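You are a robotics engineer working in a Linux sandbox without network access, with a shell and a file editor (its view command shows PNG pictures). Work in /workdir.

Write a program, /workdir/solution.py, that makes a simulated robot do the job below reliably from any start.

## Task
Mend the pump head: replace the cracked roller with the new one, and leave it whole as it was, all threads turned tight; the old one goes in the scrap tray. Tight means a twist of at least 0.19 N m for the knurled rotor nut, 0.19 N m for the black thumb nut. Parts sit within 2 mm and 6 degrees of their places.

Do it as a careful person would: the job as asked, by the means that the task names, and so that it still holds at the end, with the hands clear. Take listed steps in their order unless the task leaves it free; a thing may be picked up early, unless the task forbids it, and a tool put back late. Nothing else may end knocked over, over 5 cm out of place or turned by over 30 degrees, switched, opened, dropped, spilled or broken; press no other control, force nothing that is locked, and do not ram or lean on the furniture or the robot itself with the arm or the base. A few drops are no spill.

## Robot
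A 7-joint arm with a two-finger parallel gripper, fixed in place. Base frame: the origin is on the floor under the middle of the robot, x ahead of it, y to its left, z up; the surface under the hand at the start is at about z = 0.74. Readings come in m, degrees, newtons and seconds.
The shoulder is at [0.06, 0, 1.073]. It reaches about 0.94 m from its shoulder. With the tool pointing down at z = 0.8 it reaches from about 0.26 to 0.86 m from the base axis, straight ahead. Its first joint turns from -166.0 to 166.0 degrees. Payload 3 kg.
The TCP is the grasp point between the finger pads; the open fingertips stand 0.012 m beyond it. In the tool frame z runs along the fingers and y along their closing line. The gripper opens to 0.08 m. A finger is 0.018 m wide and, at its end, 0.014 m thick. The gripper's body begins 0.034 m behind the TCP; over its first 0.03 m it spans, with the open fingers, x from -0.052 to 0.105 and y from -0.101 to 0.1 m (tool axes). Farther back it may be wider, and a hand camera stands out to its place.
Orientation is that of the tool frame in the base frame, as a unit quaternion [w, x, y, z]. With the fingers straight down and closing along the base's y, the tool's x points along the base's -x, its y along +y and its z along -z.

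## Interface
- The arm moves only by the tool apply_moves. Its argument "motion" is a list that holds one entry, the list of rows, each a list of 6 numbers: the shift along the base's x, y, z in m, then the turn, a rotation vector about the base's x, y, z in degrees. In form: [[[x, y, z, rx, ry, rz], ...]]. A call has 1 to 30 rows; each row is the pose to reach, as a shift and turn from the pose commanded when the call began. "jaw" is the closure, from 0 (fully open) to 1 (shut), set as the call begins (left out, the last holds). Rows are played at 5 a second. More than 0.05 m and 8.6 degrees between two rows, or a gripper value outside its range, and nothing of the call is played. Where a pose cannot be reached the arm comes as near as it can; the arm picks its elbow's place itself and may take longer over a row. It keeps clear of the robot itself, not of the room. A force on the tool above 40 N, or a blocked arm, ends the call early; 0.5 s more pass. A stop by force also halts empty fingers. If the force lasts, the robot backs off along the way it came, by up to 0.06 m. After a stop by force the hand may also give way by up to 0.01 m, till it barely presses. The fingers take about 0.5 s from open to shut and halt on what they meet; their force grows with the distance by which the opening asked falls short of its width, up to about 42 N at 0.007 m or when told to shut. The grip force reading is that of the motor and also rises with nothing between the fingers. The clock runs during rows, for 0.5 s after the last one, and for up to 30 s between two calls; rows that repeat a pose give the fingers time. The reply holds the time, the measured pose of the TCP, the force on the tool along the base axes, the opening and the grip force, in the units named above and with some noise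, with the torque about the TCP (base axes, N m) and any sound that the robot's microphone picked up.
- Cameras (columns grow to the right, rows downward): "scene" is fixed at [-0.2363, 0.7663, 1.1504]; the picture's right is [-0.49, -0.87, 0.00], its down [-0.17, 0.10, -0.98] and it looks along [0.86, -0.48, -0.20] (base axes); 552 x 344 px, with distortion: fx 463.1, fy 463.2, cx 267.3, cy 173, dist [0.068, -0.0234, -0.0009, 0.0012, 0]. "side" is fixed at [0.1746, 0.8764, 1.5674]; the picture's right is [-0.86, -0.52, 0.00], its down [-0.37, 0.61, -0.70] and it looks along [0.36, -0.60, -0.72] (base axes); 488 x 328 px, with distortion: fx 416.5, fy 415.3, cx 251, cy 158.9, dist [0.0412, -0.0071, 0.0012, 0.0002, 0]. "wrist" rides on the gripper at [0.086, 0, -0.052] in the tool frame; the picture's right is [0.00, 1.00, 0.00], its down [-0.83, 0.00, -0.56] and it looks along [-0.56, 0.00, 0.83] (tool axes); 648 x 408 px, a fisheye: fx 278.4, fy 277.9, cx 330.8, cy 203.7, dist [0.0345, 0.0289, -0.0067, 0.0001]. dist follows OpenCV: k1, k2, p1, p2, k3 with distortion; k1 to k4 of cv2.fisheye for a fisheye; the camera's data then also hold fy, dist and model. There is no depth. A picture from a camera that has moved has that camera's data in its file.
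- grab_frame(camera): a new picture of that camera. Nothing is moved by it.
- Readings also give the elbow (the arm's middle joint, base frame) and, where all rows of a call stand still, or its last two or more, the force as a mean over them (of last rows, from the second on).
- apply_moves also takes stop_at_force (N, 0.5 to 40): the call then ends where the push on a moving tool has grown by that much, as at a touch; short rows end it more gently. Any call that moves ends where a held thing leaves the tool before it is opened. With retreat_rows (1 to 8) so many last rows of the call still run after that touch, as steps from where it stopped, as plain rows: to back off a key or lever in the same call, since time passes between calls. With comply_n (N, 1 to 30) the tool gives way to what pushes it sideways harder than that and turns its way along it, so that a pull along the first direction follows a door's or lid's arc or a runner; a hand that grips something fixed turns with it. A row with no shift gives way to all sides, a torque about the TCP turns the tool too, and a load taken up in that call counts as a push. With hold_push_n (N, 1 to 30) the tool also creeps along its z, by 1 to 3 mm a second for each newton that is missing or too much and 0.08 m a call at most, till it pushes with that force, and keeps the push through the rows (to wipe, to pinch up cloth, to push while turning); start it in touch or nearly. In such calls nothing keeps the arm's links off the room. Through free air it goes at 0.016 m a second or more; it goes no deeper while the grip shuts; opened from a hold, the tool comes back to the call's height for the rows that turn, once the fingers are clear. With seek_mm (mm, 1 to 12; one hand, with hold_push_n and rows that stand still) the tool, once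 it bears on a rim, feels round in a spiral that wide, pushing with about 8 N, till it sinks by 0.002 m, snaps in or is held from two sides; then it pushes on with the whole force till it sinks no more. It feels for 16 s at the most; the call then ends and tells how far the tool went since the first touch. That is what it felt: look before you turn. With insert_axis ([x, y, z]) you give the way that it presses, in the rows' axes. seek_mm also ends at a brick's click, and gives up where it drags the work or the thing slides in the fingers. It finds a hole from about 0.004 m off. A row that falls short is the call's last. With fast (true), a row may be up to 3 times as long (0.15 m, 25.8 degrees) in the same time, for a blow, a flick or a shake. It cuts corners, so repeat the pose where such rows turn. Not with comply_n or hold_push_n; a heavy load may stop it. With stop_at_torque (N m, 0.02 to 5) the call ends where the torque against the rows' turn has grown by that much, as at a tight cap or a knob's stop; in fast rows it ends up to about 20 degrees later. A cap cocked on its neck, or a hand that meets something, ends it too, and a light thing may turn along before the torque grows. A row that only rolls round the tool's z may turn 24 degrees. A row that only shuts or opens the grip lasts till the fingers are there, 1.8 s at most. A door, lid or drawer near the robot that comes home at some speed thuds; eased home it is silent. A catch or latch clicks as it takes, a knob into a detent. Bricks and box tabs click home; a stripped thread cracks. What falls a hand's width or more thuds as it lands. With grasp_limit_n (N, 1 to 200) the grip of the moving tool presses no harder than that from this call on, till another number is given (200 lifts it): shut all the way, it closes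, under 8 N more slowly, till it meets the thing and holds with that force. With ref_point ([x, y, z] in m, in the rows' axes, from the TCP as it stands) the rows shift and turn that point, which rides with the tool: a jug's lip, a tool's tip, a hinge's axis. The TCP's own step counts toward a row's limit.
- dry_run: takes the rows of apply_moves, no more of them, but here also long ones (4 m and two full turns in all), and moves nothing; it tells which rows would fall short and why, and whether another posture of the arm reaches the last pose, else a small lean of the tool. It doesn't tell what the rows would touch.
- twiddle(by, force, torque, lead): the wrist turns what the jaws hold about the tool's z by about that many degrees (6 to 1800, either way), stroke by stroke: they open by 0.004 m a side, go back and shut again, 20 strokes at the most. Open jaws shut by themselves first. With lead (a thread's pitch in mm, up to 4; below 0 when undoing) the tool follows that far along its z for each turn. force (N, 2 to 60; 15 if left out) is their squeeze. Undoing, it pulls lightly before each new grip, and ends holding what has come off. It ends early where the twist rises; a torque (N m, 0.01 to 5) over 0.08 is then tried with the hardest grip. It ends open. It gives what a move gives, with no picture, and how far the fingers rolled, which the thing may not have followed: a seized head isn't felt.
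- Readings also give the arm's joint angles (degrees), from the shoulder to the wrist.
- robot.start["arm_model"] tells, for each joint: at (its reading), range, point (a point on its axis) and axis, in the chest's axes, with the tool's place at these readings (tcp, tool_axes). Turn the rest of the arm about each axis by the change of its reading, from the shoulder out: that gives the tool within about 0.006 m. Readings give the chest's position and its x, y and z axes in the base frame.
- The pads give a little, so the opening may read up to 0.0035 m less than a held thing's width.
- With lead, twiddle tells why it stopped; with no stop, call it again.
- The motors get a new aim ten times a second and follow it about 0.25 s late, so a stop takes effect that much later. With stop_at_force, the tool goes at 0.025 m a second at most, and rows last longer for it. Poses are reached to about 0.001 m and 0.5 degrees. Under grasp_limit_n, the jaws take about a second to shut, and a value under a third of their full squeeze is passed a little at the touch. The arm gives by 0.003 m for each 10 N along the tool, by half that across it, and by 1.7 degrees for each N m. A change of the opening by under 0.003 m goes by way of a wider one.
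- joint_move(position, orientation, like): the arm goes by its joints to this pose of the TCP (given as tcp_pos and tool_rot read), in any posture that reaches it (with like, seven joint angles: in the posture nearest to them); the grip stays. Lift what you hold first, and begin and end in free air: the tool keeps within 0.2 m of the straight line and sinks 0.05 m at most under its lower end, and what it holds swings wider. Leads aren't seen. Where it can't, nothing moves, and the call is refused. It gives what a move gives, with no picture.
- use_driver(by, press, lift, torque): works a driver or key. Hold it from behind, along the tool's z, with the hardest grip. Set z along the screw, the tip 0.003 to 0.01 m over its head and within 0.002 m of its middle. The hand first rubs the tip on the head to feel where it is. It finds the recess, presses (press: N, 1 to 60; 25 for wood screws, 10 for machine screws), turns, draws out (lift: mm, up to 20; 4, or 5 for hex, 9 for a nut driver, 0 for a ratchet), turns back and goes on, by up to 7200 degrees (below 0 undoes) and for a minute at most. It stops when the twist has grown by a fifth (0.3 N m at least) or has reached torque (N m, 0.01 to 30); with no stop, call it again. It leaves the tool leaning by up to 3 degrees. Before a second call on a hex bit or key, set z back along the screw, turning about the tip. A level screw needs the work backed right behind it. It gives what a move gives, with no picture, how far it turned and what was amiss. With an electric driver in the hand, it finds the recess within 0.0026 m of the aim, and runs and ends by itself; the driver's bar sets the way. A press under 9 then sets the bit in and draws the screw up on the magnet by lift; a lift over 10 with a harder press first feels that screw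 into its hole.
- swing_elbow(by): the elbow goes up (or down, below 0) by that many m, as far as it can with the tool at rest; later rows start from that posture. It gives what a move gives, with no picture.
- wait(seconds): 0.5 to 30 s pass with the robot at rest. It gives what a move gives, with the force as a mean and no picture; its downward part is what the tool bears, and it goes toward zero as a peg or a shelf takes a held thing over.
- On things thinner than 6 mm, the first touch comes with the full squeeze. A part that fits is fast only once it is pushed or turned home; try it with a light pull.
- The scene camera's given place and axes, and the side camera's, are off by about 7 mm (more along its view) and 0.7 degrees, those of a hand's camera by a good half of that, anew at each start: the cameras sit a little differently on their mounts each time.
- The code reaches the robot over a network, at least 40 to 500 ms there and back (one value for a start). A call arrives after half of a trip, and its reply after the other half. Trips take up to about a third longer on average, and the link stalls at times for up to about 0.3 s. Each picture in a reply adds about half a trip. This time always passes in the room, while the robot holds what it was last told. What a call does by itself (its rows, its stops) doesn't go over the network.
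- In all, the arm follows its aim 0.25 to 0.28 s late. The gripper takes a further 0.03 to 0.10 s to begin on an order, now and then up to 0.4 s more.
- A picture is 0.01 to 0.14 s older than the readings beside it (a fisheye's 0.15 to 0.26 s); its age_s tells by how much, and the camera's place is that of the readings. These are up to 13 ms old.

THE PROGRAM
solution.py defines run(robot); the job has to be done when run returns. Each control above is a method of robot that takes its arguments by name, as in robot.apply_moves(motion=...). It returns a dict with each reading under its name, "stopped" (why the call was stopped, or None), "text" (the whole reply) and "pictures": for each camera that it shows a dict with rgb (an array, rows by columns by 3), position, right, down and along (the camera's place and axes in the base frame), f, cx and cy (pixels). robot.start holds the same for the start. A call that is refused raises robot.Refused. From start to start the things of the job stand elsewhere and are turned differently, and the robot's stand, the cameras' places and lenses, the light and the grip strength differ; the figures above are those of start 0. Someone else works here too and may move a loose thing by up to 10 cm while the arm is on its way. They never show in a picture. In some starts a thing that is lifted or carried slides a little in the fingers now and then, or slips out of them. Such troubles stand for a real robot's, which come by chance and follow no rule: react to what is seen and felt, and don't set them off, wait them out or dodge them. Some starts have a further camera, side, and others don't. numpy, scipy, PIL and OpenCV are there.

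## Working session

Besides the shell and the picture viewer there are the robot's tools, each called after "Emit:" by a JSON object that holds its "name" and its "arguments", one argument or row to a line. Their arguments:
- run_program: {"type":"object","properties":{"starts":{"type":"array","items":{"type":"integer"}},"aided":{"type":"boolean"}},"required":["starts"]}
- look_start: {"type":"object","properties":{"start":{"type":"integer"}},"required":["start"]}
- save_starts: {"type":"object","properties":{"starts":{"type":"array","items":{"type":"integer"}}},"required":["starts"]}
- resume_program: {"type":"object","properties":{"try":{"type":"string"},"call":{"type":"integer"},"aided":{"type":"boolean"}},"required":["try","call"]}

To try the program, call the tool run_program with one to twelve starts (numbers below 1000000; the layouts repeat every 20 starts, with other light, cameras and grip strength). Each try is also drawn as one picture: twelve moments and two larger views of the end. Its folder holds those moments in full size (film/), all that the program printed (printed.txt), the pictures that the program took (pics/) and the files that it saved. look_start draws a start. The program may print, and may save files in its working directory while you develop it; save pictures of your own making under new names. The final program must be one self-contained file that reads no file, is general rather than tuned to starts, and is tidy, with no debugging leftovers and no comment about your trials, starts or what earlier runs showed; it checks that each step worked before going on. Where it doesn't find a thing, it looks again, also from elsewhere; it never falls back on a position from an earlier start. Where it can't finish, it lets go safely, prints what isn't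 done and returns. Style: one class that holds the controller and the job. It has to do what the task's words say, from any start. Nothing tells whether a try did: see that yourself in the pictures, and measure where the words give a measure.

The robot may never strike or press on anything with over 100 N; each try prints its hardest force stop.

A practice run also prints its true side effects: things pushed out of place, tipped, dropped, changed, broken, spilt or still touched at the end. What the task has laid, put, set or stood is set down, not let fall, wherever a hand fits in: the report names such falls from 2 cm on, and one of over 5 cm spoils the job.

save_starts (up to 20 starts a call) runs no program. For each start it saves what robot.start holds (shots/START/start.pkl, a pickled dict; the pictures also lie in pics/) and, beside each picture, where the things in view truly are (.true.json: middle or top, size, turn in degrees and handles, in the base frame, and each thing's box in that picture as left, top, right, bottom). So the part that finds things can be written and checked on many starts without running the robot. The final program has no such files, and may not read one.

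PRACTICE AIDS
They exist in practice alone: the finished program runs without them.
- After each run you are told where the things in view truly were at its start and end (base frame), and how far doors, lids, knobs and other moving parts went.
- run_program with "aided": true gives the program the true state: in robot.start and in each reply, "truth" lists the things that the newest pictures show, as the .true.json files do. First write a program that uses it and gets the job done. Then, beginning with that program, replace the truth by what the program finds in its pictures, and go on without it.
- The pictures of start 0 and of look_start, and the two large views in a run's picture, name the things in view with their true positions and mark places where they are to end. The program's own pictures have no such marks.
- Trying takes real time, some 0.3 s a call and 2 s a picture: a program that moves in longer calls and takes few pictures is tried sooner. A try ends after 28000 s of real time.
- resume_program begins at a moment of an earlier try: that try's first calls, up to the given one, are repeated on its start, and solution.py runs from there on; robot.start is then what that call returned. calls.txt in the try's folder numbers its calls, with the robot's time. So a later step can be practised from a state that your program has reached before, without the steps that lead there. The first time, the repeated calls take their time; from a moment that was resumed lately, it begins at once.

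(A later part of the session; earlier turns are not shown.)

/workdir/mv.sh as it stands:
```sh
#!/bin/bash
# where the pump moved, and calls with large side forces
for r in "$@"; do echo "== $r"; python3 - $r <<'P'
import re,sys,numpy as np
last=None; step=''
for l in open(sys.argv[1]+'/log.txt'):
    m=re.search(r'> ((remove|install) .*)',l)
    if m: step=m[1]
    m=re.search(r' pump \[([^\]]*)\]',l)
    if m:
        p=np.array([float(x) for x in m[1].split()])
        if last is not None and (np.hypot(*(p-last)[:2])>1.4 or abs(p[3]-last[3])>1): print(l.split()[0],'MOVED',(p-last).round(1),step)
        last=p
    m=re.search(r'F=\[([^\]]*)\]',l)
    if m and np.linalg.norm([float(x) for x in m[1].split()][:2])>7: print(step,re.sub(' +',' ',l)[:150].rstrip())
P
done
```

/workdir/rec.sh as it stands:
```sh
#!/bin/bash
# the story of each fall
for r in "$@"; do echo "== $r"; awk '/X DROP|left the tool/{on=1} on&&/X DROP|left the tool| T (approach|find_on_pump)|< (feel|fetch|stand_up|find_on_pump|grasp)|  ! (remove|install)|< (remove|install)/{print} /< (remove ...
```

Emit:
{"name": "run_program", "arguments": {
  "starts": [130,131,132,133,134,135,136,137,138,139,140,141],
  "aided": true
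}}

```text
start 130: the program ran to its end; ended at 1541 s after 840 calls; force stops 0; side effects: none; picture: runs/028_start130/film.png
truly, at the start (base frame, m): roller middle [0.598, 0.429, 0.831], turned -45.0 degrees; roller middle [0.555, 0.417, 0.831], turned -45.0 degrees; roller middle [0.457, 0.357, 0.753], turned -73.0 degrees; rotor plate middle [0.584, 0.414, 0.853], turned -45.0 degrees; pump cover middle [0.58, 0.41, 0.899], turned -45.0 degrees; nylon spacer middle [0.531, 0.459, 0.897], turned -45.0 degrees; nylon spacer middle [0.629, 0.361, 0.897], turned -45.0 degrees; knurled rotor nut middle [0.58, 0.41, 0.868], turned -45.0 degrees; black thumb nut middle [0.531, 0.459, 0.907], turned -45.0 degrees; black thumb nut middle [0.629, 0.361, 0.907], turned -45.0 degrees; cracked roller middle [0.587, 0.385, 0.831], turned -45.0 degrees; scrap top [0.79, 0.222, 0.744], turned -67.0 degrees
truly, at the end (base frame, m): roller middle [0.598, 0.427, 0.831], turned -45.0 degrees; roller middle [0.554, 0.416, 0.831], turned -45.0 degrees; roller middle [0.586, 0.384, 0.831], turned 16.0 degrees; rotor plate middle [0.583, 0.413, 0.853], turned -45.0 degrees; pump cover middle [0.58, 0.41, 0.899], turned -45.0 degrees; nylon spacer middle [0.53, 0.458, 0.897], turned -46.0 degrees; nylon spacer middle [0.628, 0.36, 0.897], turned -41.0 degrees; knurled rotor nut middle [0.579, 0.409, 0.868], turned 166.0 degrees; black thumb nut middle [0.53, 0.458, 0.907], turned -89.0 degrees; black thumb nut middle [0.628, 0.361, 0.907], turned 178.0 degrees; cracked roller middle [0.79, 0.221, 0.757], turned -135.0 degrees; scrap top [0.79, 0.222, 0.744], turned -67.0 degrees; roller pump middle [0.579, 0.409, 0.826], turned -45.0 degrees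; spares dish middle [0.424, 0.537, 0.746], turned -39.0 degrees; pump leaflet middle [0.732, 0.647, 0.873], turned -54.0 degrees
The pump head is mended.

start 131: the program ran to its end; ended at 2192 s after 1102 calls; force stops 0; side effects: none; picture: runs/028_start131/film.png
truly, at the start (base frame, m): roller middle [0.12, 0.626, 0.831], turned 0.0 degrees; roller middle [0.097, 0.587, 0.831], turned 0.0 degrees; roller middle [0.094, 0.47, 0.753], turned -12.0 degrees; rotor plate middle [0.12, 0.605, 0.853], turned 0.0 degrees; pump cover middle [0.12, 0.6, 0.899], turned 0.0 degrees; nylon spacer middle [0.051, 0.6, 0.897], turned 0.0 degrees; nylon spacer middle [0.189, 0.6, 0.897], turned 0.0 degrees; knurled rotor nut middle [0.12, 0.6, 0.868], turned 0.0 degrees; black thumb nut middle [0.051, 0.6, 0.907], turned 0.0 degrees; black thumb nut middle [0.189, 0.6, 0.907], turned 0.0 degrees; cracked roller middle [0.143, 0.587, 0.831], turned 0.0 degrees; scrap top [0.372, 0.695, 0.744], turned 12.0 degrees; roller pump middle [0.12, 0.6, 0.826], turned 0.0 degrees
truly, at the end (base frame, m): roller middle [0.122, 0.624, 0.831], turned 0.0 degrees; roller middle [0.099, 0.585, 0.831], turned -1.0 degrees; roller middle [0.144, 0.585, 0.831], turned 76.0 degrees; rotor plate middle [0.122, 0.603, 0.853], turned -1.0 degrees; pump cover middle [0.122, 0.597, 0.899], turned -1.0 degrees; nylon spacer middle [0.052, 0.598, 0.897], turned 19.0 degrees; nylon spacer middle [0.19, 0.597, 0.897], turned 2.0 degrees; knurled rotor nut middle [0.121, 0.598, 0.868], turned -164.0 degrees; black thumb nut middle [0.052, 0.599, 0.907], turned -22.0 degrees; black thumb nut middle [0.19, 0.597, 0.907], turned -47.0 degrees; cracked roller middle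 [0.376, 0.696, 0.757], turned -93.0 degrees; scrap top [0.372, 0.695, 0.744], turned 12.0 degrees; roller pump middle [0.121, 0.598, 0.826], turned -1.0 degrees; spares dish middle [-0.08, 0.58, 0.746], turned 6.0 degrees; pump leaflet middle [0.167, 0.897, 0.873], turned -2.0 degrees
the thumb nut slipped out of the fingers
the thumb nut slipped out of the fingers
the rotor nut slipped out of the fingers
the rotor nut slipped out of the fingers
The pump head is mended.

start 132: the program ran to its end; ended at 1622 s after 872 calls; force stops 0; side effects: none; picture: runs/028_start132/film.png
truly, at the start (base frame, m): roller middle [0.598, 0.358, 0.831], turned -45.0 degrees; roller middle [0.555, 0.346, 0.831], turned -45.0 degrees; roller middle [0.464, 0.278, 0.753], turned 40.0 degrees; rotor plate middle [0.584, 0.343, 0.853], turned -45.0 degrees; pump cover middle [0.58, 0.339, 0.899], turned -45.0 degrees; nylon spacer middle [0.531, 0.388, 0.897], turned -45.0 degrees; nylon spacer middle [0.629, 0.291, 0.897], turned -45.0 degrees; knurled rotor nut middle [0.58, 0.339, 0.868], turned -45.0 degrees; black thumb nut middle [0.531, 0.388, 0.907], turned -45.0 degrees; black thumb nut middle [0.629, 0.291, 0.907], turned -45.0 degrees; cracked roller middle [0.587, 0.314, 0.831], turned -45.0 degrees; scrap top [0.683, 0.166, 0.744], turned -154.0 degrees
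truly, at the end (base frame, m): roller middle [0.596, 0.357, 0.831], turned -44.0 degrees; roller middle [0.553, 0.345, 0.831], turned -44.0 degrees; roller middle [0.585, 0.313, 0.831], turned 129.0 degrees; rotor plate middle [0.582, 0.341, 0.853], turned -44.0 degrees; pump cover middle [0.579, 0.338, 0.899], turned -44.0 degrees; nylon spacer middle [0.529, 0.387, 0.897], turned -55.0 degrees; nylon spacer middle [0.627, 0.29, 0.897], turned -44.0 degrees; knurled rotor nut middle [0.578, 0.338, 0.868], turned 148.0 degrees; black thumb nut middle [0.529, 0.386, 0.907], turned -63.0 degrees; black thumb nut middle [0.627, 0.29, 0.907], turned -92.0 degrees; cracked roller middle [0.682, 0.165, 0.757], turned -86.0 degrees; scrap top [0.683, 0.166, 0.744], turned -154.0 degrees; roller pump middle [0.578, 0.338, 0.826], turned -44.0 degrees; spares dish middle [0.424, 0.467, 0.746], turned -39.0 degrees; pump leaflet middle [0.813, 0.537, 0.873], turned -48.0 degrees; scrap tray middle [0.683, 0.166, 0.751], turned -154.0 degrees
The pump head is mended.

start 133: the program ran to its end; ended at 1396 s after 790 calls; force stops 0; side effects: none; picture: runs/028_start133/film.png
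truly, at the start (base frame, m): roller middle [0.634, 0.322, 0.831], turned -45.0 degrees; roller middle [0.59, 0.311, 0.831], turned -45.0 degrees; roller middle [0.41, 0.313, 0.753], turned 2.0 degrees; rotor plate middle [0.619, 0.308, 0.853], turned -45.0 degrees; pump cover middle [0.615, 0.304, 0.899], turned -45.0 degrees; nylon spacer middle [0.566, 0.353, 0.897], turned -45.0 degrees; nylon spacer middle [0.664, 0.255, 0.897], turned -45.0 degrees; knurled rotor nut middle [0.615, 0.304, 0.868], turned -45.0 degrees; black thumb nut middle [0.566, 0.353, 0.907], turned -45.0 degrees; black thumb nut middle [0.664, 0.255, 0.907], turned -45.0 degrees; cracked roller middle [0.622, 0.279, 0.831], turned -45.0 degrees; scrap top [0.663, 0.071, 0.744], turned -20.0 degrees; roller pump middle [0.615, 0.304, 0.826], turned -45.0 degrees; spares dish middle [0.46, 0.431, 0.746], turned -39.0 degrees
truly, at the end (base frame, m): roller middle [0.633, 0.322, 0.831], turned -45.0 degrees; roller middle [0.589, 0.311, 0.831], turned -45.0 degrees; roller middle [0.621, 0.279, 0.831], turned 92.0 degrees; rotor plate middle [0.618, 0.307, 0.853], turned -45.0 degrees; pump cover middle [0.615, 0.303, 0.899], turned -45.0 degrees; nylon spacer middle [0.566, 0.353, 0.897], turned -44.0 degrees; nylon spacer middle [0.663, 0.255, 0.897], turned -45.0 degrees; knurled rotor nut middle [0.615, 0.303, 0.868], turned 159.0 degrees; black thumb nut middle [0.566, 0.352, 0.907], turned -68.0 degrees; black thumb nut middle [0.663, 0.255, 0.907], turned 180.0 degrees; cracked roller middle [0.663, 0.07, 0.757], turned -135.0 degrees; scrap top [0.663, 0.071, 0.744], turned -20.0 degrees; roller pump middle [0.615, 0.303, 0.826], turned -45.0 degrees; spares dish middle [0.46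, 0.431, 0.746], turned -39.0 degrees; pump leaflet middle [0.831, 0.462, 0.873], turned -51.0 degrees; scrap tray middle [0.663, 0.071, 0.751], turned -20.0 degrees
The pump head is mended.

start 134: the program ran to its end; ended at 1495 s after 875 calls; force stops 0; side effects: none; picture: runs/028_start134/film.png
truly, at the start (base frame, m): roller middle [0.563, 0.393, 0.831], turned -45.0 degrees; roller middle [0.519, 0.381, 0.831], turned -45.0 degrees; roller middle [0.611, 0.499, 0.753], turned 179.0 degrees; rotor plate middle [0.548, 0.378, 0.853], turned -45.0 degrees; pump cover middle [0.544, 0.375, 0.899], turned -45.0 degrees; nylon spacer middle [0.496, 0.424, 0.897], turned -45.0 degrees; nylon spacer middle [0.593, 0.326, 0.897], turned -45.0 degrees; knurled rotor nut middle [0.544, 0.375, 0.868], turned -45.0 degrees; black thumb nut middle [0.496, 0.424, 0.907], turned -45.0 degrees; black thumb nut middle [0.593, 0.326, 0.907], turned -45.0 degrees; cracked roller middle [0.551, 0.35, 0.831], turned -45.0 degrees; scrap top [0.698, 0.187, 0.744], turned -64.0 degrees
truly, at the end (base frame, m): roller middle [0.562, 0.394, 0.831], turned -44.0 degrees; roller middle [0.519, 0.382, 0.831], turned -45.0 degrees; roller middle [0.551, 0.35, 0.831], turned -75.0 degrees; rotor plate middle [0.548, 0.378, 0.853], turned -45.0 degrees; pump cover middle [0.545, 0.375, 0.899], turned -44.0 degrees; nylon spacer middle [0.495, 0.424, 0.897], turned -1.0 degrees; nylon spacer middle [0.594, 0.326, 0.897], turned 39.0 degrees; knurled rotor nut middle [0.544, 0.375, 0.868], turned 178.0 degrees; black thumb nut middle [0.495, 0.423, 0.907], turned -66.0 degrees; black thumb nut middle [0.593, 0.327, 0.907], turned -92.0 degrees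; cracked roller middle [0.698, 0.188, 0.757], turned -135.0 degrees; scrap top [0.698, 0.187, 0.744], turned -64.0 degrees; roller pump middle [0.544, 0.375, 0.826], turned -45.0 degrees; spares dish middle [0.389, 0.502, 0.746], turned -39.0 degrees; pump leaflet middle [0.746, 0.597, 0.873], turned -49.0 degrees
the spacer slipped out of the fingers
The pump head is mended.

start 135: the program ran to its end; ended at 1609 s after 931 calls; force stops 0; side effects: none; picture: runs/028_start135/film.png
truly, at the start (base frame, m): roller middle [0.669, 0.429, 0.831], turned -45.0 degrees; roller middle [0.625, 0.417, 0.831], turned -45.0 degrees; roller middle [0.434, 0.44, 0.753], turned 13.0 degrees; rotor plate middle [0.654, 0.414, 0.853], turned -45.0 degrees; pump cover middle [0.651, 0.41, 0.899], turned -45.0 degrees; nylon spacer middle [0.602, 0.459, 0.897], turned -45.0 degrees; nylon spacer middle [0.699, 0.361, 0.897], turned -45.0 degrees; knurled rotor nut middle [0.651, 0.41, 0.868], turned -45.0 degrees; black thumb nut middle [0.602, 0.459, 0.907], turned -45.0 degrees; black thumb nut middle [0.699, 0.361, 0.907], turned -45.0 degrees; cracked roller middle [0.657, 0.385, 0.831], turned -45.0 degrees; scrap top [0.766, 0.26, 0.744], turned -72.0 degrees
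truly, at the end (base frame, m): roller middle [0.67, 0.425, 0.831], turned -50.0 degrees; roller middle [0.626, 0.417, 0.831], turned -50.0 degrees; roller middle [0.654, 0.383, 0.831], turned 98.0 degrees; rotor plate middle [0.654, 0.412, 0.853], turned -50.0 degrees; pump cover middle [0.65, 0.407, 0.899], turned -50.0 degrees; nylon spacer middle [0.606, 0.46, 0.897], turned -45.0 degrees; nylon spacer middle [0.694, 0.355, 0.897], turned -49.0 degrees; knurled rotor nut middle [0.65, 0.408, 0.868], turned 173.0 degrees; black thumb nut middle [0.605, 0.461, 0.907], turned -170.0 degrees; black thumb nut middle [0.694, 0.355, 0.907], turned -173.0 degrees; cracked roller middle [0.767, 0.258, 0.757], turned -41.0 degrees; scrap top [0.766, 0.26, 0.744], turned -72.0 degrees; roller pump middle [0.65, 0.408, 0.826], turned -50.0 degrees; pump leaflet middle [0.744, 0.604, 0.873], turned -48.0 degrees; spares dish middle [0.495, 0.537, 0.746], turned -39.0 degrees; scrap tray middle [0.766, 0.26, 0.751], turned -72.0 degrees
the rotor plate slipped out of the fingers
the rotor nut slipped out of the fingers
The pump head is mended.

start 136: the program ran to its end; ended at 1507 s after 832 calls; force stops 0; side effects: none; picture: runs/028_start136/film.png
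truly, at the start (base frame, m): roller middle [0.634, 0.393, 0.831], turned -45.0 degrees; roller middle [0.59, 0.381, 0.831], turned -45.0 degrees; roller middle [0.397, 0.336, 0.757], turned 126.0 degrees; rotor plate middle [0.619, 0.378, 0.853], turned -45.0 degrees; pump cover middle [0.615, 0.375, 0.899], turned -45.0 degrees; nylon spacer middle [0.566, 0.424, 0.897], turned -45.0 degrees; nylon spacer middle [0.664, 0.326, 0.897], turned -45.0 degrees; knurled rotor nut middle [0.615, 0.375, 0.868], turned -45.0 degrees; black thumb nut middle [0.566, 0.424, 0.907], turned -45.0 degrees; black thumb nut middle [0.664, 0.326, 0.907], turned -45.0 degrees; cracked roller middle [0.622, 0.35, 0.831], turned -45.0 degrees; scrap top [0.69, 0.151, 0.744], turned -54.0 degrees; spares dish middle [0.424, 0.344, 0.746], turned -72.0 degrees; roller pump middle [0.615, 0.375, 0.826], turned -45.0 degrees
truly, at the end (base frame, m): roller middle [0.632, 0.393, 0.831], turned -44.0 degrees; roller middle [0.588, 0.381, 0.831], turned -44.0 degrees; roller middle [0.621, 0.349, 0.831], turned -144.0 degrees; rotor plate middle [0.617, 0.378, 0.853], turned -45.0 degrees; pump cover middle [0.614, 0.374, 0.899], turned -45.0 degrees; nylon spacer middle [0.564, 0.422, 0.897], turned -44.0 degrees; nylon spacer middle [0.662, 0.326, 0.897], turned -45.0 degrees; knurled rotor nut middle [0.614, 0.374, 0.868], turned 155.0 degrees; black thumb nut middle [0.564, 0.422, 0.907], turned -172.0 degrees; black thumb nut middle [0.663, 0.325, 0.907], turned 172.0 degrees; cracked roller middle [0.69, 0.15, 0.757], turned -135.0 degrees; scrap top [0.69, 0.151, 0.744], turned -54.0 degrees; roller pump middle [0.614, 0.374, 0.826], turned -44.0 degrees; spares dish middle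 [0.424, 0.344, 0.746], turned -72.0 degrees; pump leaflet middle [0.822, 0.552, 0.873], turned -58.0 degrees; scrap tray middle [0.69, 0.151, 0.751], turned -54.0 degrees
The pump head is mended.

start 137: the program ran to its end; ended at 1851 s after 1010 calls; force stops 0; side effects: none; picture: runs/028_start137/film.png
truly, at the start (base frame, m): roller middle [0.626, -0.17, 0.831], turned -90.0 degrees; roller middle [0.587, -0.147, 0.831], turned -90.0 degrees; roller middle [0.583, 0.072, 0.757], turned -120.0 degrees; rotor plate middle [0.605, -0.17, 0.853], turned -90.0 degrees; pump cover middle [0.6, -0.17, 0.899], turned -90.0 degrees; nylon spacer middle [0.6, -0.101, 0.897], turned -90.0 degrees; nylon spacer middle [0.6, -0.239, 0.897], turned -90.0 degrees; knurled rotor nut middle [0.6, -0.17, 0.868], turned -90.0 degrees; black thumb nut middle [0.6, -0.101, 0.907], turned -90.0 degrees; black thumb nut middle [0.6, -0.239, 0.907], turned -90.0 degrees; cracked roller middle [0.587, -0.192, 0.831], turned -90.0 degrees; scrap top [0.543, -0.452, 0.744], turned -74.0 degrees
truly, at the end (base frame, m): roller middle [0.626, -0.169, 0.831], turned -89.0 degrees; roller middle [0.587, -0.147, 0.831], turned -90.0 degrees; roller middle [0.588, -0.192, 0.831], turned -30.0 degrees; rotor plate middle [0.605, -0.17, 0.853], turned -90.0 degrees; pump cover middle [0.601, -0.17, 0.899], turned -90.0 degrees; nylon spacer middle [0.6, -0.101, 0.897], turned -87.0 degrees; nylon spacer middle [0.6, -0.239, 0.897], turned -90.0 degrees; knurled rotor nut middle [0.6, -0.17, 0.868], turned -128.0 degrees; black thumb nut middle [0.6, -0.101, 0.907], turned 36.0 degrees; black thumb nut middle [0.601, -0.239, 0.907], turned 9.0 degrees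; cracked roller middle [0.544, -0.451, 0.757], turned 169.0 degrees; scrap top [0.543, -0.452, 0.744], turned -74.0 degrees; roller pump middle [0.6, -0.17, 0.826], turned -90.0 degrees; pump leaflet middle [0.814, -0.061, 0.873], turned -93.0 degrees; spares dish middle [0.558, 0.055, 0.746], turned -102.0 degrees
the thumb nut slipped out of the fingers
the thumb nut slipped out of the fingers
the thumb nut slipped out of the fingers
The pump head is mended.

start 138: the program ran to its end; ended at 2043 s after 978 calls; force stops 0; side effects: none; picture: runs/028_start138/film.png
truly, at the start (base frame, m): roller middle [0.17, 0.626, 0.831], turned 0.0 degrees; roller middle [0.148, 0.587, 0.831], turned 0.0 degrees; roller middle [0.15, 0.493, 0.753], turned 6.0 degrees; rotor plate middle [0.17, 0.605, 0.853], turned 0.0 degrees; pump cover middle [0.17, 0.6, 0.899], turned 0.0 degrees; nylon spacer middle [0.101, 0.6, 0.897], turned 0.0 degrees; nylon spacer middle [0.239, 0.6, 0.897], turned 0.0 degrees; knurled rotor nut middle [0.17, 0.6, 0.868], turned 0.0 degrees; black thumb nut middle [0.101, 0.6, 0.907], turned 0.0 degrees; black thumb nut middle [0.239, 0.6, 0.907], turned 0.0 degrees; cracked roller middle [0.193, 0.587, 0.831], turned 0.0 degrees; scrap top [0.434, 0.623, 0.744], turned -29.0 degrees; roller pump middle [0.17, 0.6, 0.826], turned 0.0 degrees; scrap tray middle [0.434, 0.623, 0.751], turned -29.0 degrees
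truly, at the end (base frame, m): roller middle [0.17, 0.625, 0.831], turned 0.0 degrees; roller middle [0.148, 0.586, 0.831], turned 0.0 degrees; roller middle [0.192, 0.586, 0.831], turned -73.0 degrees; rotor plate middle [0.17, 0.604, 0.853], turned 0.0 degrees; pump cover middle [0.17, 0.599, 0.899], turned 0.0 degrees; nylon spacer middle [0.102, 0.599, 0.897], turned -157.0 degrees; nylon spacer middle [0.239, 0.599, 0.897], turned 3.0 degrees; knurled rotor nut middle [0.17, 0.599, 0.868], turned -160.0 degrees; black thumb nut middle [0.101, 0.599, 0.907], turned -16.0 degrees; black thumb nut middle [0.239, 0.599, 0.907], turned -42.0 degrees; cracked roller middle [0.436, 0.624, 0.757], turned -90.0 degrees; scrap top [0.434, 0.623, 0.744], turned -29.0 degrees; roller pump middle [0.17, 0.599, 0.826], turned 0.0 degrees; spares dish middle [-0.03, 0.58, 0.746], turned 6.0 degrees; pump leaflet middle [0.112, 0.894, 0.873], turned 3.0 degrees
the spacer slipped out of the fingers
the spacer slipped out of the fingers
The pump head is mended.

start 139: the program ran to its end; ended at 1436 s after 871 calls; force stops 0; side effects: none; picture: runs/028_start139/film.png
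truly, at the start (base frame, m): roller middle [0.726, -0.02, 0.831], turned -90.0 degrees; roller middle [0.687, 0.003, 0.831], turned -90.0 degrees; roller middle [0.861, 0.167, 0.753], turned 71.0 degrees; rotor plate middle [0.705, -0.02, 0.853], turned -90.0 degrees; pump cover middle [0.7, -0.02, 0.899], turned -90.0 degrees; nylon spacer middle [0.7, 0.049, 0.897], turned -90.0 degrees; nylon spacer middle [0.7, -0.089, 0.897], turned -90.0 degrees; knurled rotor nut middle [0.7, -0.02, 0.868], turned -90.0 degrees; black thumb nut middle [0.7, 0.049, 0.907], turned -90.0 degrees; black thumb nut middle [0.7, -0.089, 0.907], turned -90.0 degrees; cracked roller middle [0.687, -0.042, 0.831], turned -90.0 degrees; scrap top [0.622, -0.193, 0.744], turned 6.0 degrees
truly, at the end (base frame, m): roller middle [0.723, -0.019, 0.831], turned -90.0 degrees; roller middle [0.685, 0.003, 0.831], turned -90.0 degrees; roller middle [0.685, -0.042, 0.831], turned 145.0 degrees; rotor plate middle [0.702, -0.02, 0.853], turned -90.0 degrees; pump cover middle [0.698, -0.019, 0.899], turned -90.0 degrees; nylon spacer middle [0.697, 0.049, 0.897], turned -77.0 degrees; nylon spacer middle [0.698, -0.088, 0.897], turned -86.0 degrees; knurled rotor nut middle [0.697, -0.019, 0.868], turned 124.0 degrees; black thumb nut middle [0.697, 0.05, 0.907], turned -117.0 degrees; black thumb nut middle [0.698, -0.088, 0.907], turned -102.0 degrees; cracked roller middle [0.622, -0.194, 0.757], turned -134.0 degrees; scrap top [0.622, -0.193, 0.744], turned 6.0 degrees; roller pump middle [0.697, -0.019, 0.826], turned -90.0 degrees; spares dish middle [0.68, 0.18, 0.746], turned -84.0 degrees; pump leaflet middle [0.971, -0.1, 0.873], turned -103.0 degrees; scrap tray middle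 [0.622, -0.193, 0.751], turned 6.0 degrees
The pump head is mended.

start 140: the program ran to its end; ended at 1555 s after 836 calls; force stops 0; side effects: none; picture: runs/028_start140/film.png
truly, at the start (base frame, m): roller middle [0.634, 0.464, 0.831], turned -45.0 degrees; roller middle [0.59, 0.452, 0.831], turned -45.0 degrees; roller middle [0.463, 0.345, 0.753], turned 147.0 degrees; rotor plate middle [0.619, 0.449, 0.853], turned -45.0 degrees; pump cover middle [0.615, 0.445, 0.899], turned -45.0 degrees; nylon spacer middle [0.566, 0.494, 0.897], turned -45.0 degrees; nylon spacer middle [0.664, 0.397, 0.897], turned -45.0 degrees; knurled rotor nut middle [0.615, 0.445, 0.868], turned -45.0 degrees; black thumb nut middle [0.566, 0.494, 0.907], turned -45.0 degrees; black thumb nut middle [0.664, 0.397, 0.907], turned -45.0 degrees; cracked roller middle [0.622, 0.42, 0.831], turned -45.0 degrees; scrap top [0.702, 0.193, 0.744], turned -57.0 degrees; scrap tray middle [0.702, 0.193, 0.751], turned -57.0 degrees
truly, at the end (base frame, m): roller middle [0.633, 0.463, 0.831], turned -45.0 degrees; roller middle [0.59, 0.451, 0.831], turned -45.0 degrees; roller middle [0.622, 0.42, 0.831], turned -121.0 degrees; rotor plate middle [0.618, 0.449, 0.853], turned -44.0 degrees; pump cover middle [0.616, 0.445, 0.899], turned -45.0 degrees; nylon spacer middle [0.566, 0.493, 0.897], turned -45.0 degrees; nylon spacer middle [0.664, 0.397, 0.897], turned -46.0 degrees; knurled rotor nut middle [0.615, 0.445, 0.868], turned -175.0 degrees; black thumb nut middle [0.566, 0.493, 0.907], turned -93.0 degrees; black thumb nut middle [0.664, 0.396, 0.907], turned -179.0 degrees; cracked roller middle [0.703, 0.194, 0.757], turned -134.0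 degrees; scrap top [0.702, 0.193, 0.744], turned -57.0 degrees; roller pump middle [0.615, 0.445, 0.826], turned -45.0 degrees; pump leaflet middle [0.729, 0.608, 0.873], turned -44.0 degrees; spares dish middle [0.46, 0.573, 0.746], turned -39.0 degrees
The pump head is mended.

start 141: the program ran to its end; ended at 1609 s after 950 calls; force stops 0; side effects: none; picture: runs/028_start141/film.png
truly, at the start (base frame, m): roller middle [0.563, 0.393, 0.831], turned -45.0 degrees; roller middle [0.519, 0.381, 0.831], turned -45.0 degrees; roller middle [0.252, 0.548, 0.753], turned -64.0 degrees; rotor plate middle [0.548, 0.378, 0.853], turned -45.0 degrees; pump cover middle [0.544, 0.375, 0.899], turned -45.0 degrees; nylon spacer middle [0.496, 0.424, 0.897], turned -45.0 degrees; nylon spacer middle [0.593, 0.326, 0.897], turned -45.0 degrees; knurled rotor nut middle [0.544, 0.375, 0.868], turned -45.0 degrees; black thumb nut middle [0.496, 0.424, 0.907], turned -45.0 degrees; black thumb nut middle [0.593, 0.326, 0.907], turned -45.0 degrees; cracked roller middle [0.551, 0.35, 0.831], turned -45.0 degrees; scrap top [0.662, 0.183, 0.744], turned -43.0 degrees
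truly, at the end (base frame, m): roller middle [0.562, 0.393, 0.831], turned -45.0 degrees; roller middle [0.52, 0.381, 0.831], turned -45.0 degrees; roller middle [0.551, 0.35, 0.831], turned 27.0 degrees; rotor plate middle [0.548, 0.379, 0.853], turned -45.0 degrees; pump cover middle [0.545, 0.375, 0.899], turned -45.0 degrees; nylon spacer middle [0.496, 0.423, 0.897], turned -46.0 degrees; nylon spacer middle [0.594, 0.326, 0.897], turned -44.0 degrees; knurled rotor nut middle [0.544, 0.375, 0.868], turned -143.0 degrees; black thumb nut middle [0.495, 0.423, 0.907], turned -59.0 degrees; black thumb nut middle [0.593, 0.326, 0.907], turned -89.0 degrees; cracked roller middle [0.662, 0.183, 0.757], turned -133.0 degrees; scrap top [0.662, 0.183, 0.744], turned -43.0 degrees; roller pump middle [0.544, 0.375, 0.826], turned -45.0 degrees; pump leaflet middle [0.67, 0.598, 0.873], turned -34.0 degrees; spares dish middle [0.389, 0.502, 0.746], turned -39.0 degrees; scrap tray middle [0.662, 0.183, 0.751], turned -43.0 degrees
the rotor nut slipped out of the fingers
The pump head is mended.
```

```bash
cd /workdir && cp pump.py old/pump_v6.py && grep -c 'pump_unmoved = False' runs/028*/log.txt | tr '\n' ' '; echo; grep -c 'pump_unmoved = True' runs/028*/log.txt | tr '\n' ' '; echo; ./mv.sh runs/028_* 2>&1 | cut -c1-190
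```

```text
runs/028_start130/log.txt:0 runs/028_start131/log.txt:0 runs/028_start132/log.txt:0 runs/028_start133/log.txt:0 runs/028_start134/log.txt:0 runs/028_start135/log.txt:0 runs/028_start136/log.txt:0 runs/028_start137/log.txt:0 runs/028_start138/log.txt:0 runs/028_start139/log.txt:0 runs/028_start140/log.txt:1 runs/028_start141/log.txt:0 
runs/028_start130/log.txt:8 runs/028_start131/log.txt:9 runs/028_start132/log.txt:8 runs/028_start133/log.txt:8 runs/028_start134/log.txt:8 runs/028_start135/log.txt:8 runs/028_start136/log.txt:8 runs/028_start137/log.txt:8 runs/028_start138/log.txt:8 runs/028_start139/log.txt:8 runs/028_start140/log.txt:7 runs/028_start141/log.txt:10 
== runs/028_start130
== runs/028_start131
170 MOVED [ 1.3 -1.1  0.  -0.6] remove thumb nut
== runs/028_start132
remove thumb nut  77 112.7 . apply 10 {'jaw': 1.0} [-68.8 -2.2 177.6] j7=-189 F=[-7.4 -8.9 5.6] Mz=0.02 w=24.9
125 MOVED [-2.   0.2  0.   0.7] remove thumb nut
== runs/028_start133
remove thumb nut  133 214.1 . apply 9 {'jaw': 1.0} [ 69.2 1.5 177.8] j7=-189 F=[7.1 4.1 1. ] Mz=-0.05 w=24.9
182 MOVED [ 0.  -1.6  0.  -0.1] remove spacer
== runs/028_start134
remove thumb nut  136 215.7 . apply 10 {'jaw': 1.0} [ 68.5 0.3 178.1] j7=-186 F=[-6.7 -2.6 3.3] Mz=0.0 w=24.8
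remove thumb nut  145 235.3 . apply 13 {'jaw': 1.0} [ 68.7 -0. 178.5] j7=-181 F=[-5.6 -4.9 5.2] Mz=-0.01 w=25.0
remove thumb nut  156 258.2 . apply 13 {'jaw': 1.0} [ 69. -0.7 179.7] j7=-181 F=[-8. -4.8 2.6] Mz=0.04 w=24.7
install rotor nut  562 960.3 . apply 13 {'stop_at_torque': 0.15, 'jaw': 1.0} [ -0.1 -0.3 141.4] j7=77 F=[-8.5 -3.3 1.4] Mz=0.02 w=24.7
869 MOVED [-0.6  1.4  0.   0.9] install thumb nut
== runs/028_start135
remove thumb nut  148 240.8 . apply 13 {'jaw': 1.0} [ 68.8 0.7 177.3] j7=-181 F=[-4.8 -6.2 2.4] Mz=-0.02 w=24.1
remove rotor nut  292 490.7 . apply 10 {'jaw': 1.0} [ -0. 1. 142.8] j7=-185 F=[7.4 3.8 0.5] Mz=-0.02 w=25.0
install rotor nut  584 1013.5 . apply 13 {'stop_at_torque': 0.15, 'hold_push_n': 4, 'jaw': 1.0} [ 0.6 -1.8 138.9] j7=1 F=[-13.2 -0.3 14.9] Mz=0.06 w=25.0 r 11: the torq
install rotor nut  585 1014.5 . apply 1 [ 0.5 -1.7 138.7] j7=0 F=[-6.9 -3.4 2.3] Mz=-0.04 w=24.7
install rotor nut  586 1015.4 . apply 1 [ 0.5 -1.7 138.7] j7=4 F=[-6.9 -4.8 0.1] Mz=0.01 w=24.7
install rotor nut  588 1017.1 . apply 1 [ 0.5 -1.7 138.7] j7=11 F=[-7. -3.7 -0.2] Mz=0.0 w=24.7
install rotor nut  590 1018.9 . apply 1 [ 0.4 -1.6 138.6] j7=18 F=[-6. -5.8 2.2] Mz=0.01 w=24.7
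install rotor nut  591 1019.8 . apply 1 [ 0.4 -1.6 138.6] j7=22 F=[-6.3 -3.5 2.1] Mz=0.04 w=24.7
install rotor nut  592 1020.6 . apply 1 [ 0.4 -1.6 138.6] j7=26 F=[-6.2 -3.4 2.2] Mz=-0.03 w=24.7
install rotor nut  593 1021.5 . apply 1 [ 0.4 -1.6 138.6] j7=29 F=[-6.8 -6.3 3.5] Mz=-0.03 w=24.7
install rotor nut  594 1022.5 . apply 1 [ 0.4 -1.6 138.5] j7=33 F=[-6.8 -6.2 2.7] Mz=-0.01 w=24.7
install rotor nut  596 1024.3 . apply 1 [ 0.4 -1.5 138.5] j7=40 F=[-7. -6.8 3. ] Mz=0.0 w=24.7
install rotor nut  597 1025.3 . apply 1 [ 0.4 -1.5 138.5] j7=44 F=[-5.5 -4.7 1.3] Mz=-0.06 w=24.7
install rotor nut  598 1026.1 . apply 1 [ 0.4 -1.5 138.5] j7=48 F=[-6.4 -6. 3. ] Mz=0.04 w=24.7
install rotor nut  599 1027.0 . apply 1 [ 0.4 -1.5 138.4] j7=51 F=[-7.3 -5.4 3. ] Mz=0.01 w=24.7
install rotor nut  601 1028.8 . apply 1 [ 0.4 -1.5 138.4] j7=59 F=[-7.4 -6.8 2.6] Mz=0.06 w=24.7
install rotor nut  603 1030.5 . apply 1 [ 0.4 -1.5 138.4] j7=66 F=[-6.2 -6.3 0.7] Mz=0.02 w=24.7
install rotor nut  604 1031.4 . apply 1 [ 0.8 -1.4 138.4] j7=70 F=[-6. -4.6 0.9] Mz=0.0 w=24.7
install rotor nut  605 1032.3 . apply 1 [ 0.8 -1.4 138.4] j7=73 F=[-5.9 -5.1 1.7] Mz=-0.05 w=24.7
643 MOVED [-0.6 -1.6  0.  -4.7] install rotor nut
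install thumb nut  799 1361.9 . apply 13 {'stop_at_torque': 0.15, 'hold_push_n': 4, 'jaw': 1.0} [ 68. 0.7 183.1] j7=83 F=[-7.6 -3.3 3.5] Mz=0.02 w=24.4
== runs/028_start136
remove thumb nut  141 231.6 . apply 9 {'jaw': 1.0} [ 69.8 -1.3 176.3] j7=-187 F=[-4.7 -6.9 0.6] Mz=0.05 w=25.0
remove rotor nut  285 493.7 . apply 10 {'jaw': 1.0} [ 0.6 -1. 143.6] j7=-183 F=[-4.9 -6.1 4.8] Mz=0.01 w=24.9
install thumb nut  774 1398.1 . apply 13 {'stop_at_torque': 0.15, 'hold_push_n': 4, 'jaw': 1.0} [-69.1 -2.2 182. ] j7=82 F=[-6.8 -5.6 4.2] Mz=0.01 w=24.8
824 MOVED [-1.2  0.   0.   1.1] install thumb nut
== runs/028_start137
remove thumb nut  87 138.1 . apply 14 {'jaw': 1.0} [-69.7 0.6 178. ] j7=-192 F=[-7.1 0.3 3.3] Mz=-0.01 w=25.0
remove thumb nut  189 324.0 . apply 9 {'jaw': 1.0} [ 69.1 -1. 177.6] j7=-192 F=[-4.5 5.7 4.1] Mz=0.02 w=25.0
== runs/028_start138
remove thumb nut  73 125.0 . apply 10 {'jaw': 1.0} [-69. -1. 177.8] j7=-189 F=[-3. -6.6 5. ] Mz=0.04 w=25.0
== runs/028_start139
remove thumb nut  107 154.9 . apply 14 {'jaw': 1.0} [-69.4 -2.3 181.6] j7=-183 F=[-9.5 0.6 2.6] Mz=0.0 w=24.3
127 MOVED [-0.9  1.3  0.   0.8] remove thumb nut
779 MOVED [-1.8 -1.4  0.  -1.1] install thumb nut
== runs/028_start140
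117 MOVED [-1.6  0.   0.   0.4] remove thumb nut
install rotor nut  518 965.1 . apply 13 {'stop_at_torque': 0.15, 'jaw': 1.0} [ -0.2 -0.2 141.2] j7=79 F=[ 7.6 3.8 -2. ] Mz=-0.02 w=24.6
== runs/028_start141
```

```bash
cd /workdir && ./rec.sh runs/028_start131 runs/028_start134 runs/028_start135 runs/028_start137 runs/028_start138 runs/028_start141
```

```text
== runs/028_start131
166 . apply 8 [ 35.4 -243.1 63.5] j7=-24 F=[-0.1 -1.5 1.3] Mz=0.03 w=0.0 r 1: the held thing left the tool; the commanded pose is 
175 < feel thumb nut = None
184 < find_on_pump thumb nut = None
192 T approach thumb nut thumb nut [ 39.8 -241.2 0. ] err [-0.5 0.8 -0.5] tilt 0
209 < feel thumb nut = None
218 < find_on_pump thumb nut = None
226 T approach thumb nut thumb nut [ 28.6 -246.5 0. ] err [ 0.3 0.6 -0.5] tilt 0
234 < remove thumb nut = None
559 . apply 5 [ -44. -175.9 68.1] j7=-2 F=[ 0.3 1.4 -0.3] Mz=-0.08 w=0.0 r 5: the held thing left the tool; the commanded pose is 
570 < feel rotor nut = None
579 < find_on_pump rotor nut = None
587 T approach rotor nut inverted [ -4.2 -192.7 0. ] err [-0.2 1.6 -0.5] tilt 180
602 < fetch rotor nut = True
602 < stand_up rotor nut = None
611 T approach rotor nut inverted [ 261.3 -200.5 0. ] err [ 0.3 0.7 -0.5] tilt 180
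629 < stand_up rotor nut = None
641 T approach rotor nut rotor nut [ 260.3 -199.6 0. ] err [ 0.3 0.6 -0.5] tilt 0
645 . apply 5 [ 260. -200.5 66.2] j7=-41 F=[-0.1 -0.3 -0.6] Mz=0.01 w=0.0 r 5: the held thing left the tool; the commanded pose is
654 < feel rotor nut = None
663 < find_on_pump rotor nut = None
671 T approach rotor nut inverted [ 300. -200.7 0. ] err [ 0. 1.3 -0.5] tilt 180
689 < stand_up rotor nut = None
701 T approach rotor nut rotor nut [ 300.9 -201.8 0. ] err [-0.1 0.1 -0.5] tilt 0
759 < feel rotor nut = 0.59
759 < install rotor nut = None
== runs/028_start134
227 . apply 17 [ 149.1 -181.4 92.6] j7=-15 F=[ 1.5 -1.7 -1.7] Mz=0.0 w=0.0 r 14: the held thing left the tool; the commanded pose 
237 < feel spacer = None
249 < find_on_pump spacer = None
260 T approach spacer spacer [ 125.4 -125. 0. ] err [ 0.9 0.1 -0.6] tilt 0
268 < remove spacer = None
== runs/028_start135
467 . apply 7 [ 39.2 -171.4 77.4] j7=-11 F=[0.2 1. 1.7] Mz=-0.01 w=0.0 r 2: the held thing left the tool; the commanded pose is no
476 < feel rotor plate = None
485 < find_on_pump rotor plate = None
493 T approach rotor plate rotor plate [ 39.4 -170. 0. ] err [-4.8 0.8 -0.8] tilt 0
519 < feel rotor plate = 0.85
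519 < install rotor plate = None
541 . apply 7 [ -45.3 -174.7 69.3] j7=-1 F=[-0.7 -0.4 1.7] Mz=0.0 w=0.0 r 1: the held thing left the tool; the commanded pose is n
550 < feel rotor nut = None
559 < find_on_pump rotor nut = None
567 T approach rotor nut rotor nut [ -46.5 -173.3 0. ] err [-0.5 0.5 -0.8] tilt 0
648 < feel rotor nut = 0.75
648 < install rotor nut = None
== runs/028_start137
107 . apply 21 [ -44.6 -179. 126.6] j7=-82 F=[-0.2 0.9 0.4] Mz=0.02 w=0.0 r 18: the held thing left the tool; the commanded pose i
116 < feel thumb nut = None
125 < find_on_pump thumb nut = None
139 T approach thumb nut thumb nut [ -47.4 -130.1 0. ] err [ 0.2 -0.2 -0.8] tilt 0
159 T approach thumb nut thumb nut [ -35.4 -246.3 0. ] err [ 0. 0.3 -0.8] tilt 0
167 < remove thumb nut = None
224 . apply 8 [ 35.3 -244.4 61.4] j7=-38 F=[-0.3 0.9 1.5] Mz=0.01 w=0.2 r 1: the held thing left the tool; the commanded pose is n
233 < feel thumb nut = None
242 < find_on_pump thumb nut = None
250 T approach thumb nut thumb nut [ 36. -234.4 0. ] err [ 0. -0.3 -0.8] tilt 0
258 < remove thumb nut = None
750 . apply 20 [ 63.3 -43.7 185.1] j7=-154 F=[-1. 1.7 -0.2] Mz=-0.03 w=0.0 r 18: the held thing left the tool; the commanded pose 
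759 < feel thumb nut = None
768 < find_on_pump thumb nut = None
782 T approach thumb nut thumb nut [ 57. -94.4 0. ] err [ 0.1 -0.5 -0.8] tilt 0
783 < grasp thumb nut = False
847 < fetch thumb nut = True
859 T approach thumb nut thumb nut [ 262.8 -202.1 0. ] err [ 0.4 0.1 -0.8] tilt 0
928 < feel thumb nut = 0.78
928 < install thumb nut = None
== runs/028_start138
716 . apply 18 [ 3.7 -104.5 154.7] j7=-12 F=[-1.3 0.5 1. ] Mz=0.01 w=0.0 r 12: the held thing left the tool; the commanded pose is
726 < feel spacer = None
735 < find_on_pump spacer = None
746 T approach spacer lying [ 39.7 -147.9 0. ] err [-0.2 -0.2 2.2] tilt 90
759 . apply 3 [ 38.6 -147.5 184.3] j7=-112 F=[-0.5 0. 0.2] Mz=-0.05 w=0.0 r 1: the held thing left the tool; the commanded pose is
770 < feel spacer = None
779 < find_on_pump spacer = None
790 T approach spacer spacer [ 152. -118.2 0. ] err [ 0. 0.6 -0.8] tilt 0
813 < feel spacer = 0.73
813 < install spacer = None
== runs/028_start141
324 . apply 21 [ -40.9 -157.4 85.5] j7=-21 F=[-1. 0.6 0.8] Mz=0.06 w=0.0 r 21: the held thing left the tool; the commanded pose is
334 < feel rotor nut = None
343 < find_on_pump rotor nut = None
351 T approach rotor nut rotor nut [ -34.6 -139. 0. ] err [-0.2 0. -0.6] tilt 0
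360 < remove rotor nut = None
```

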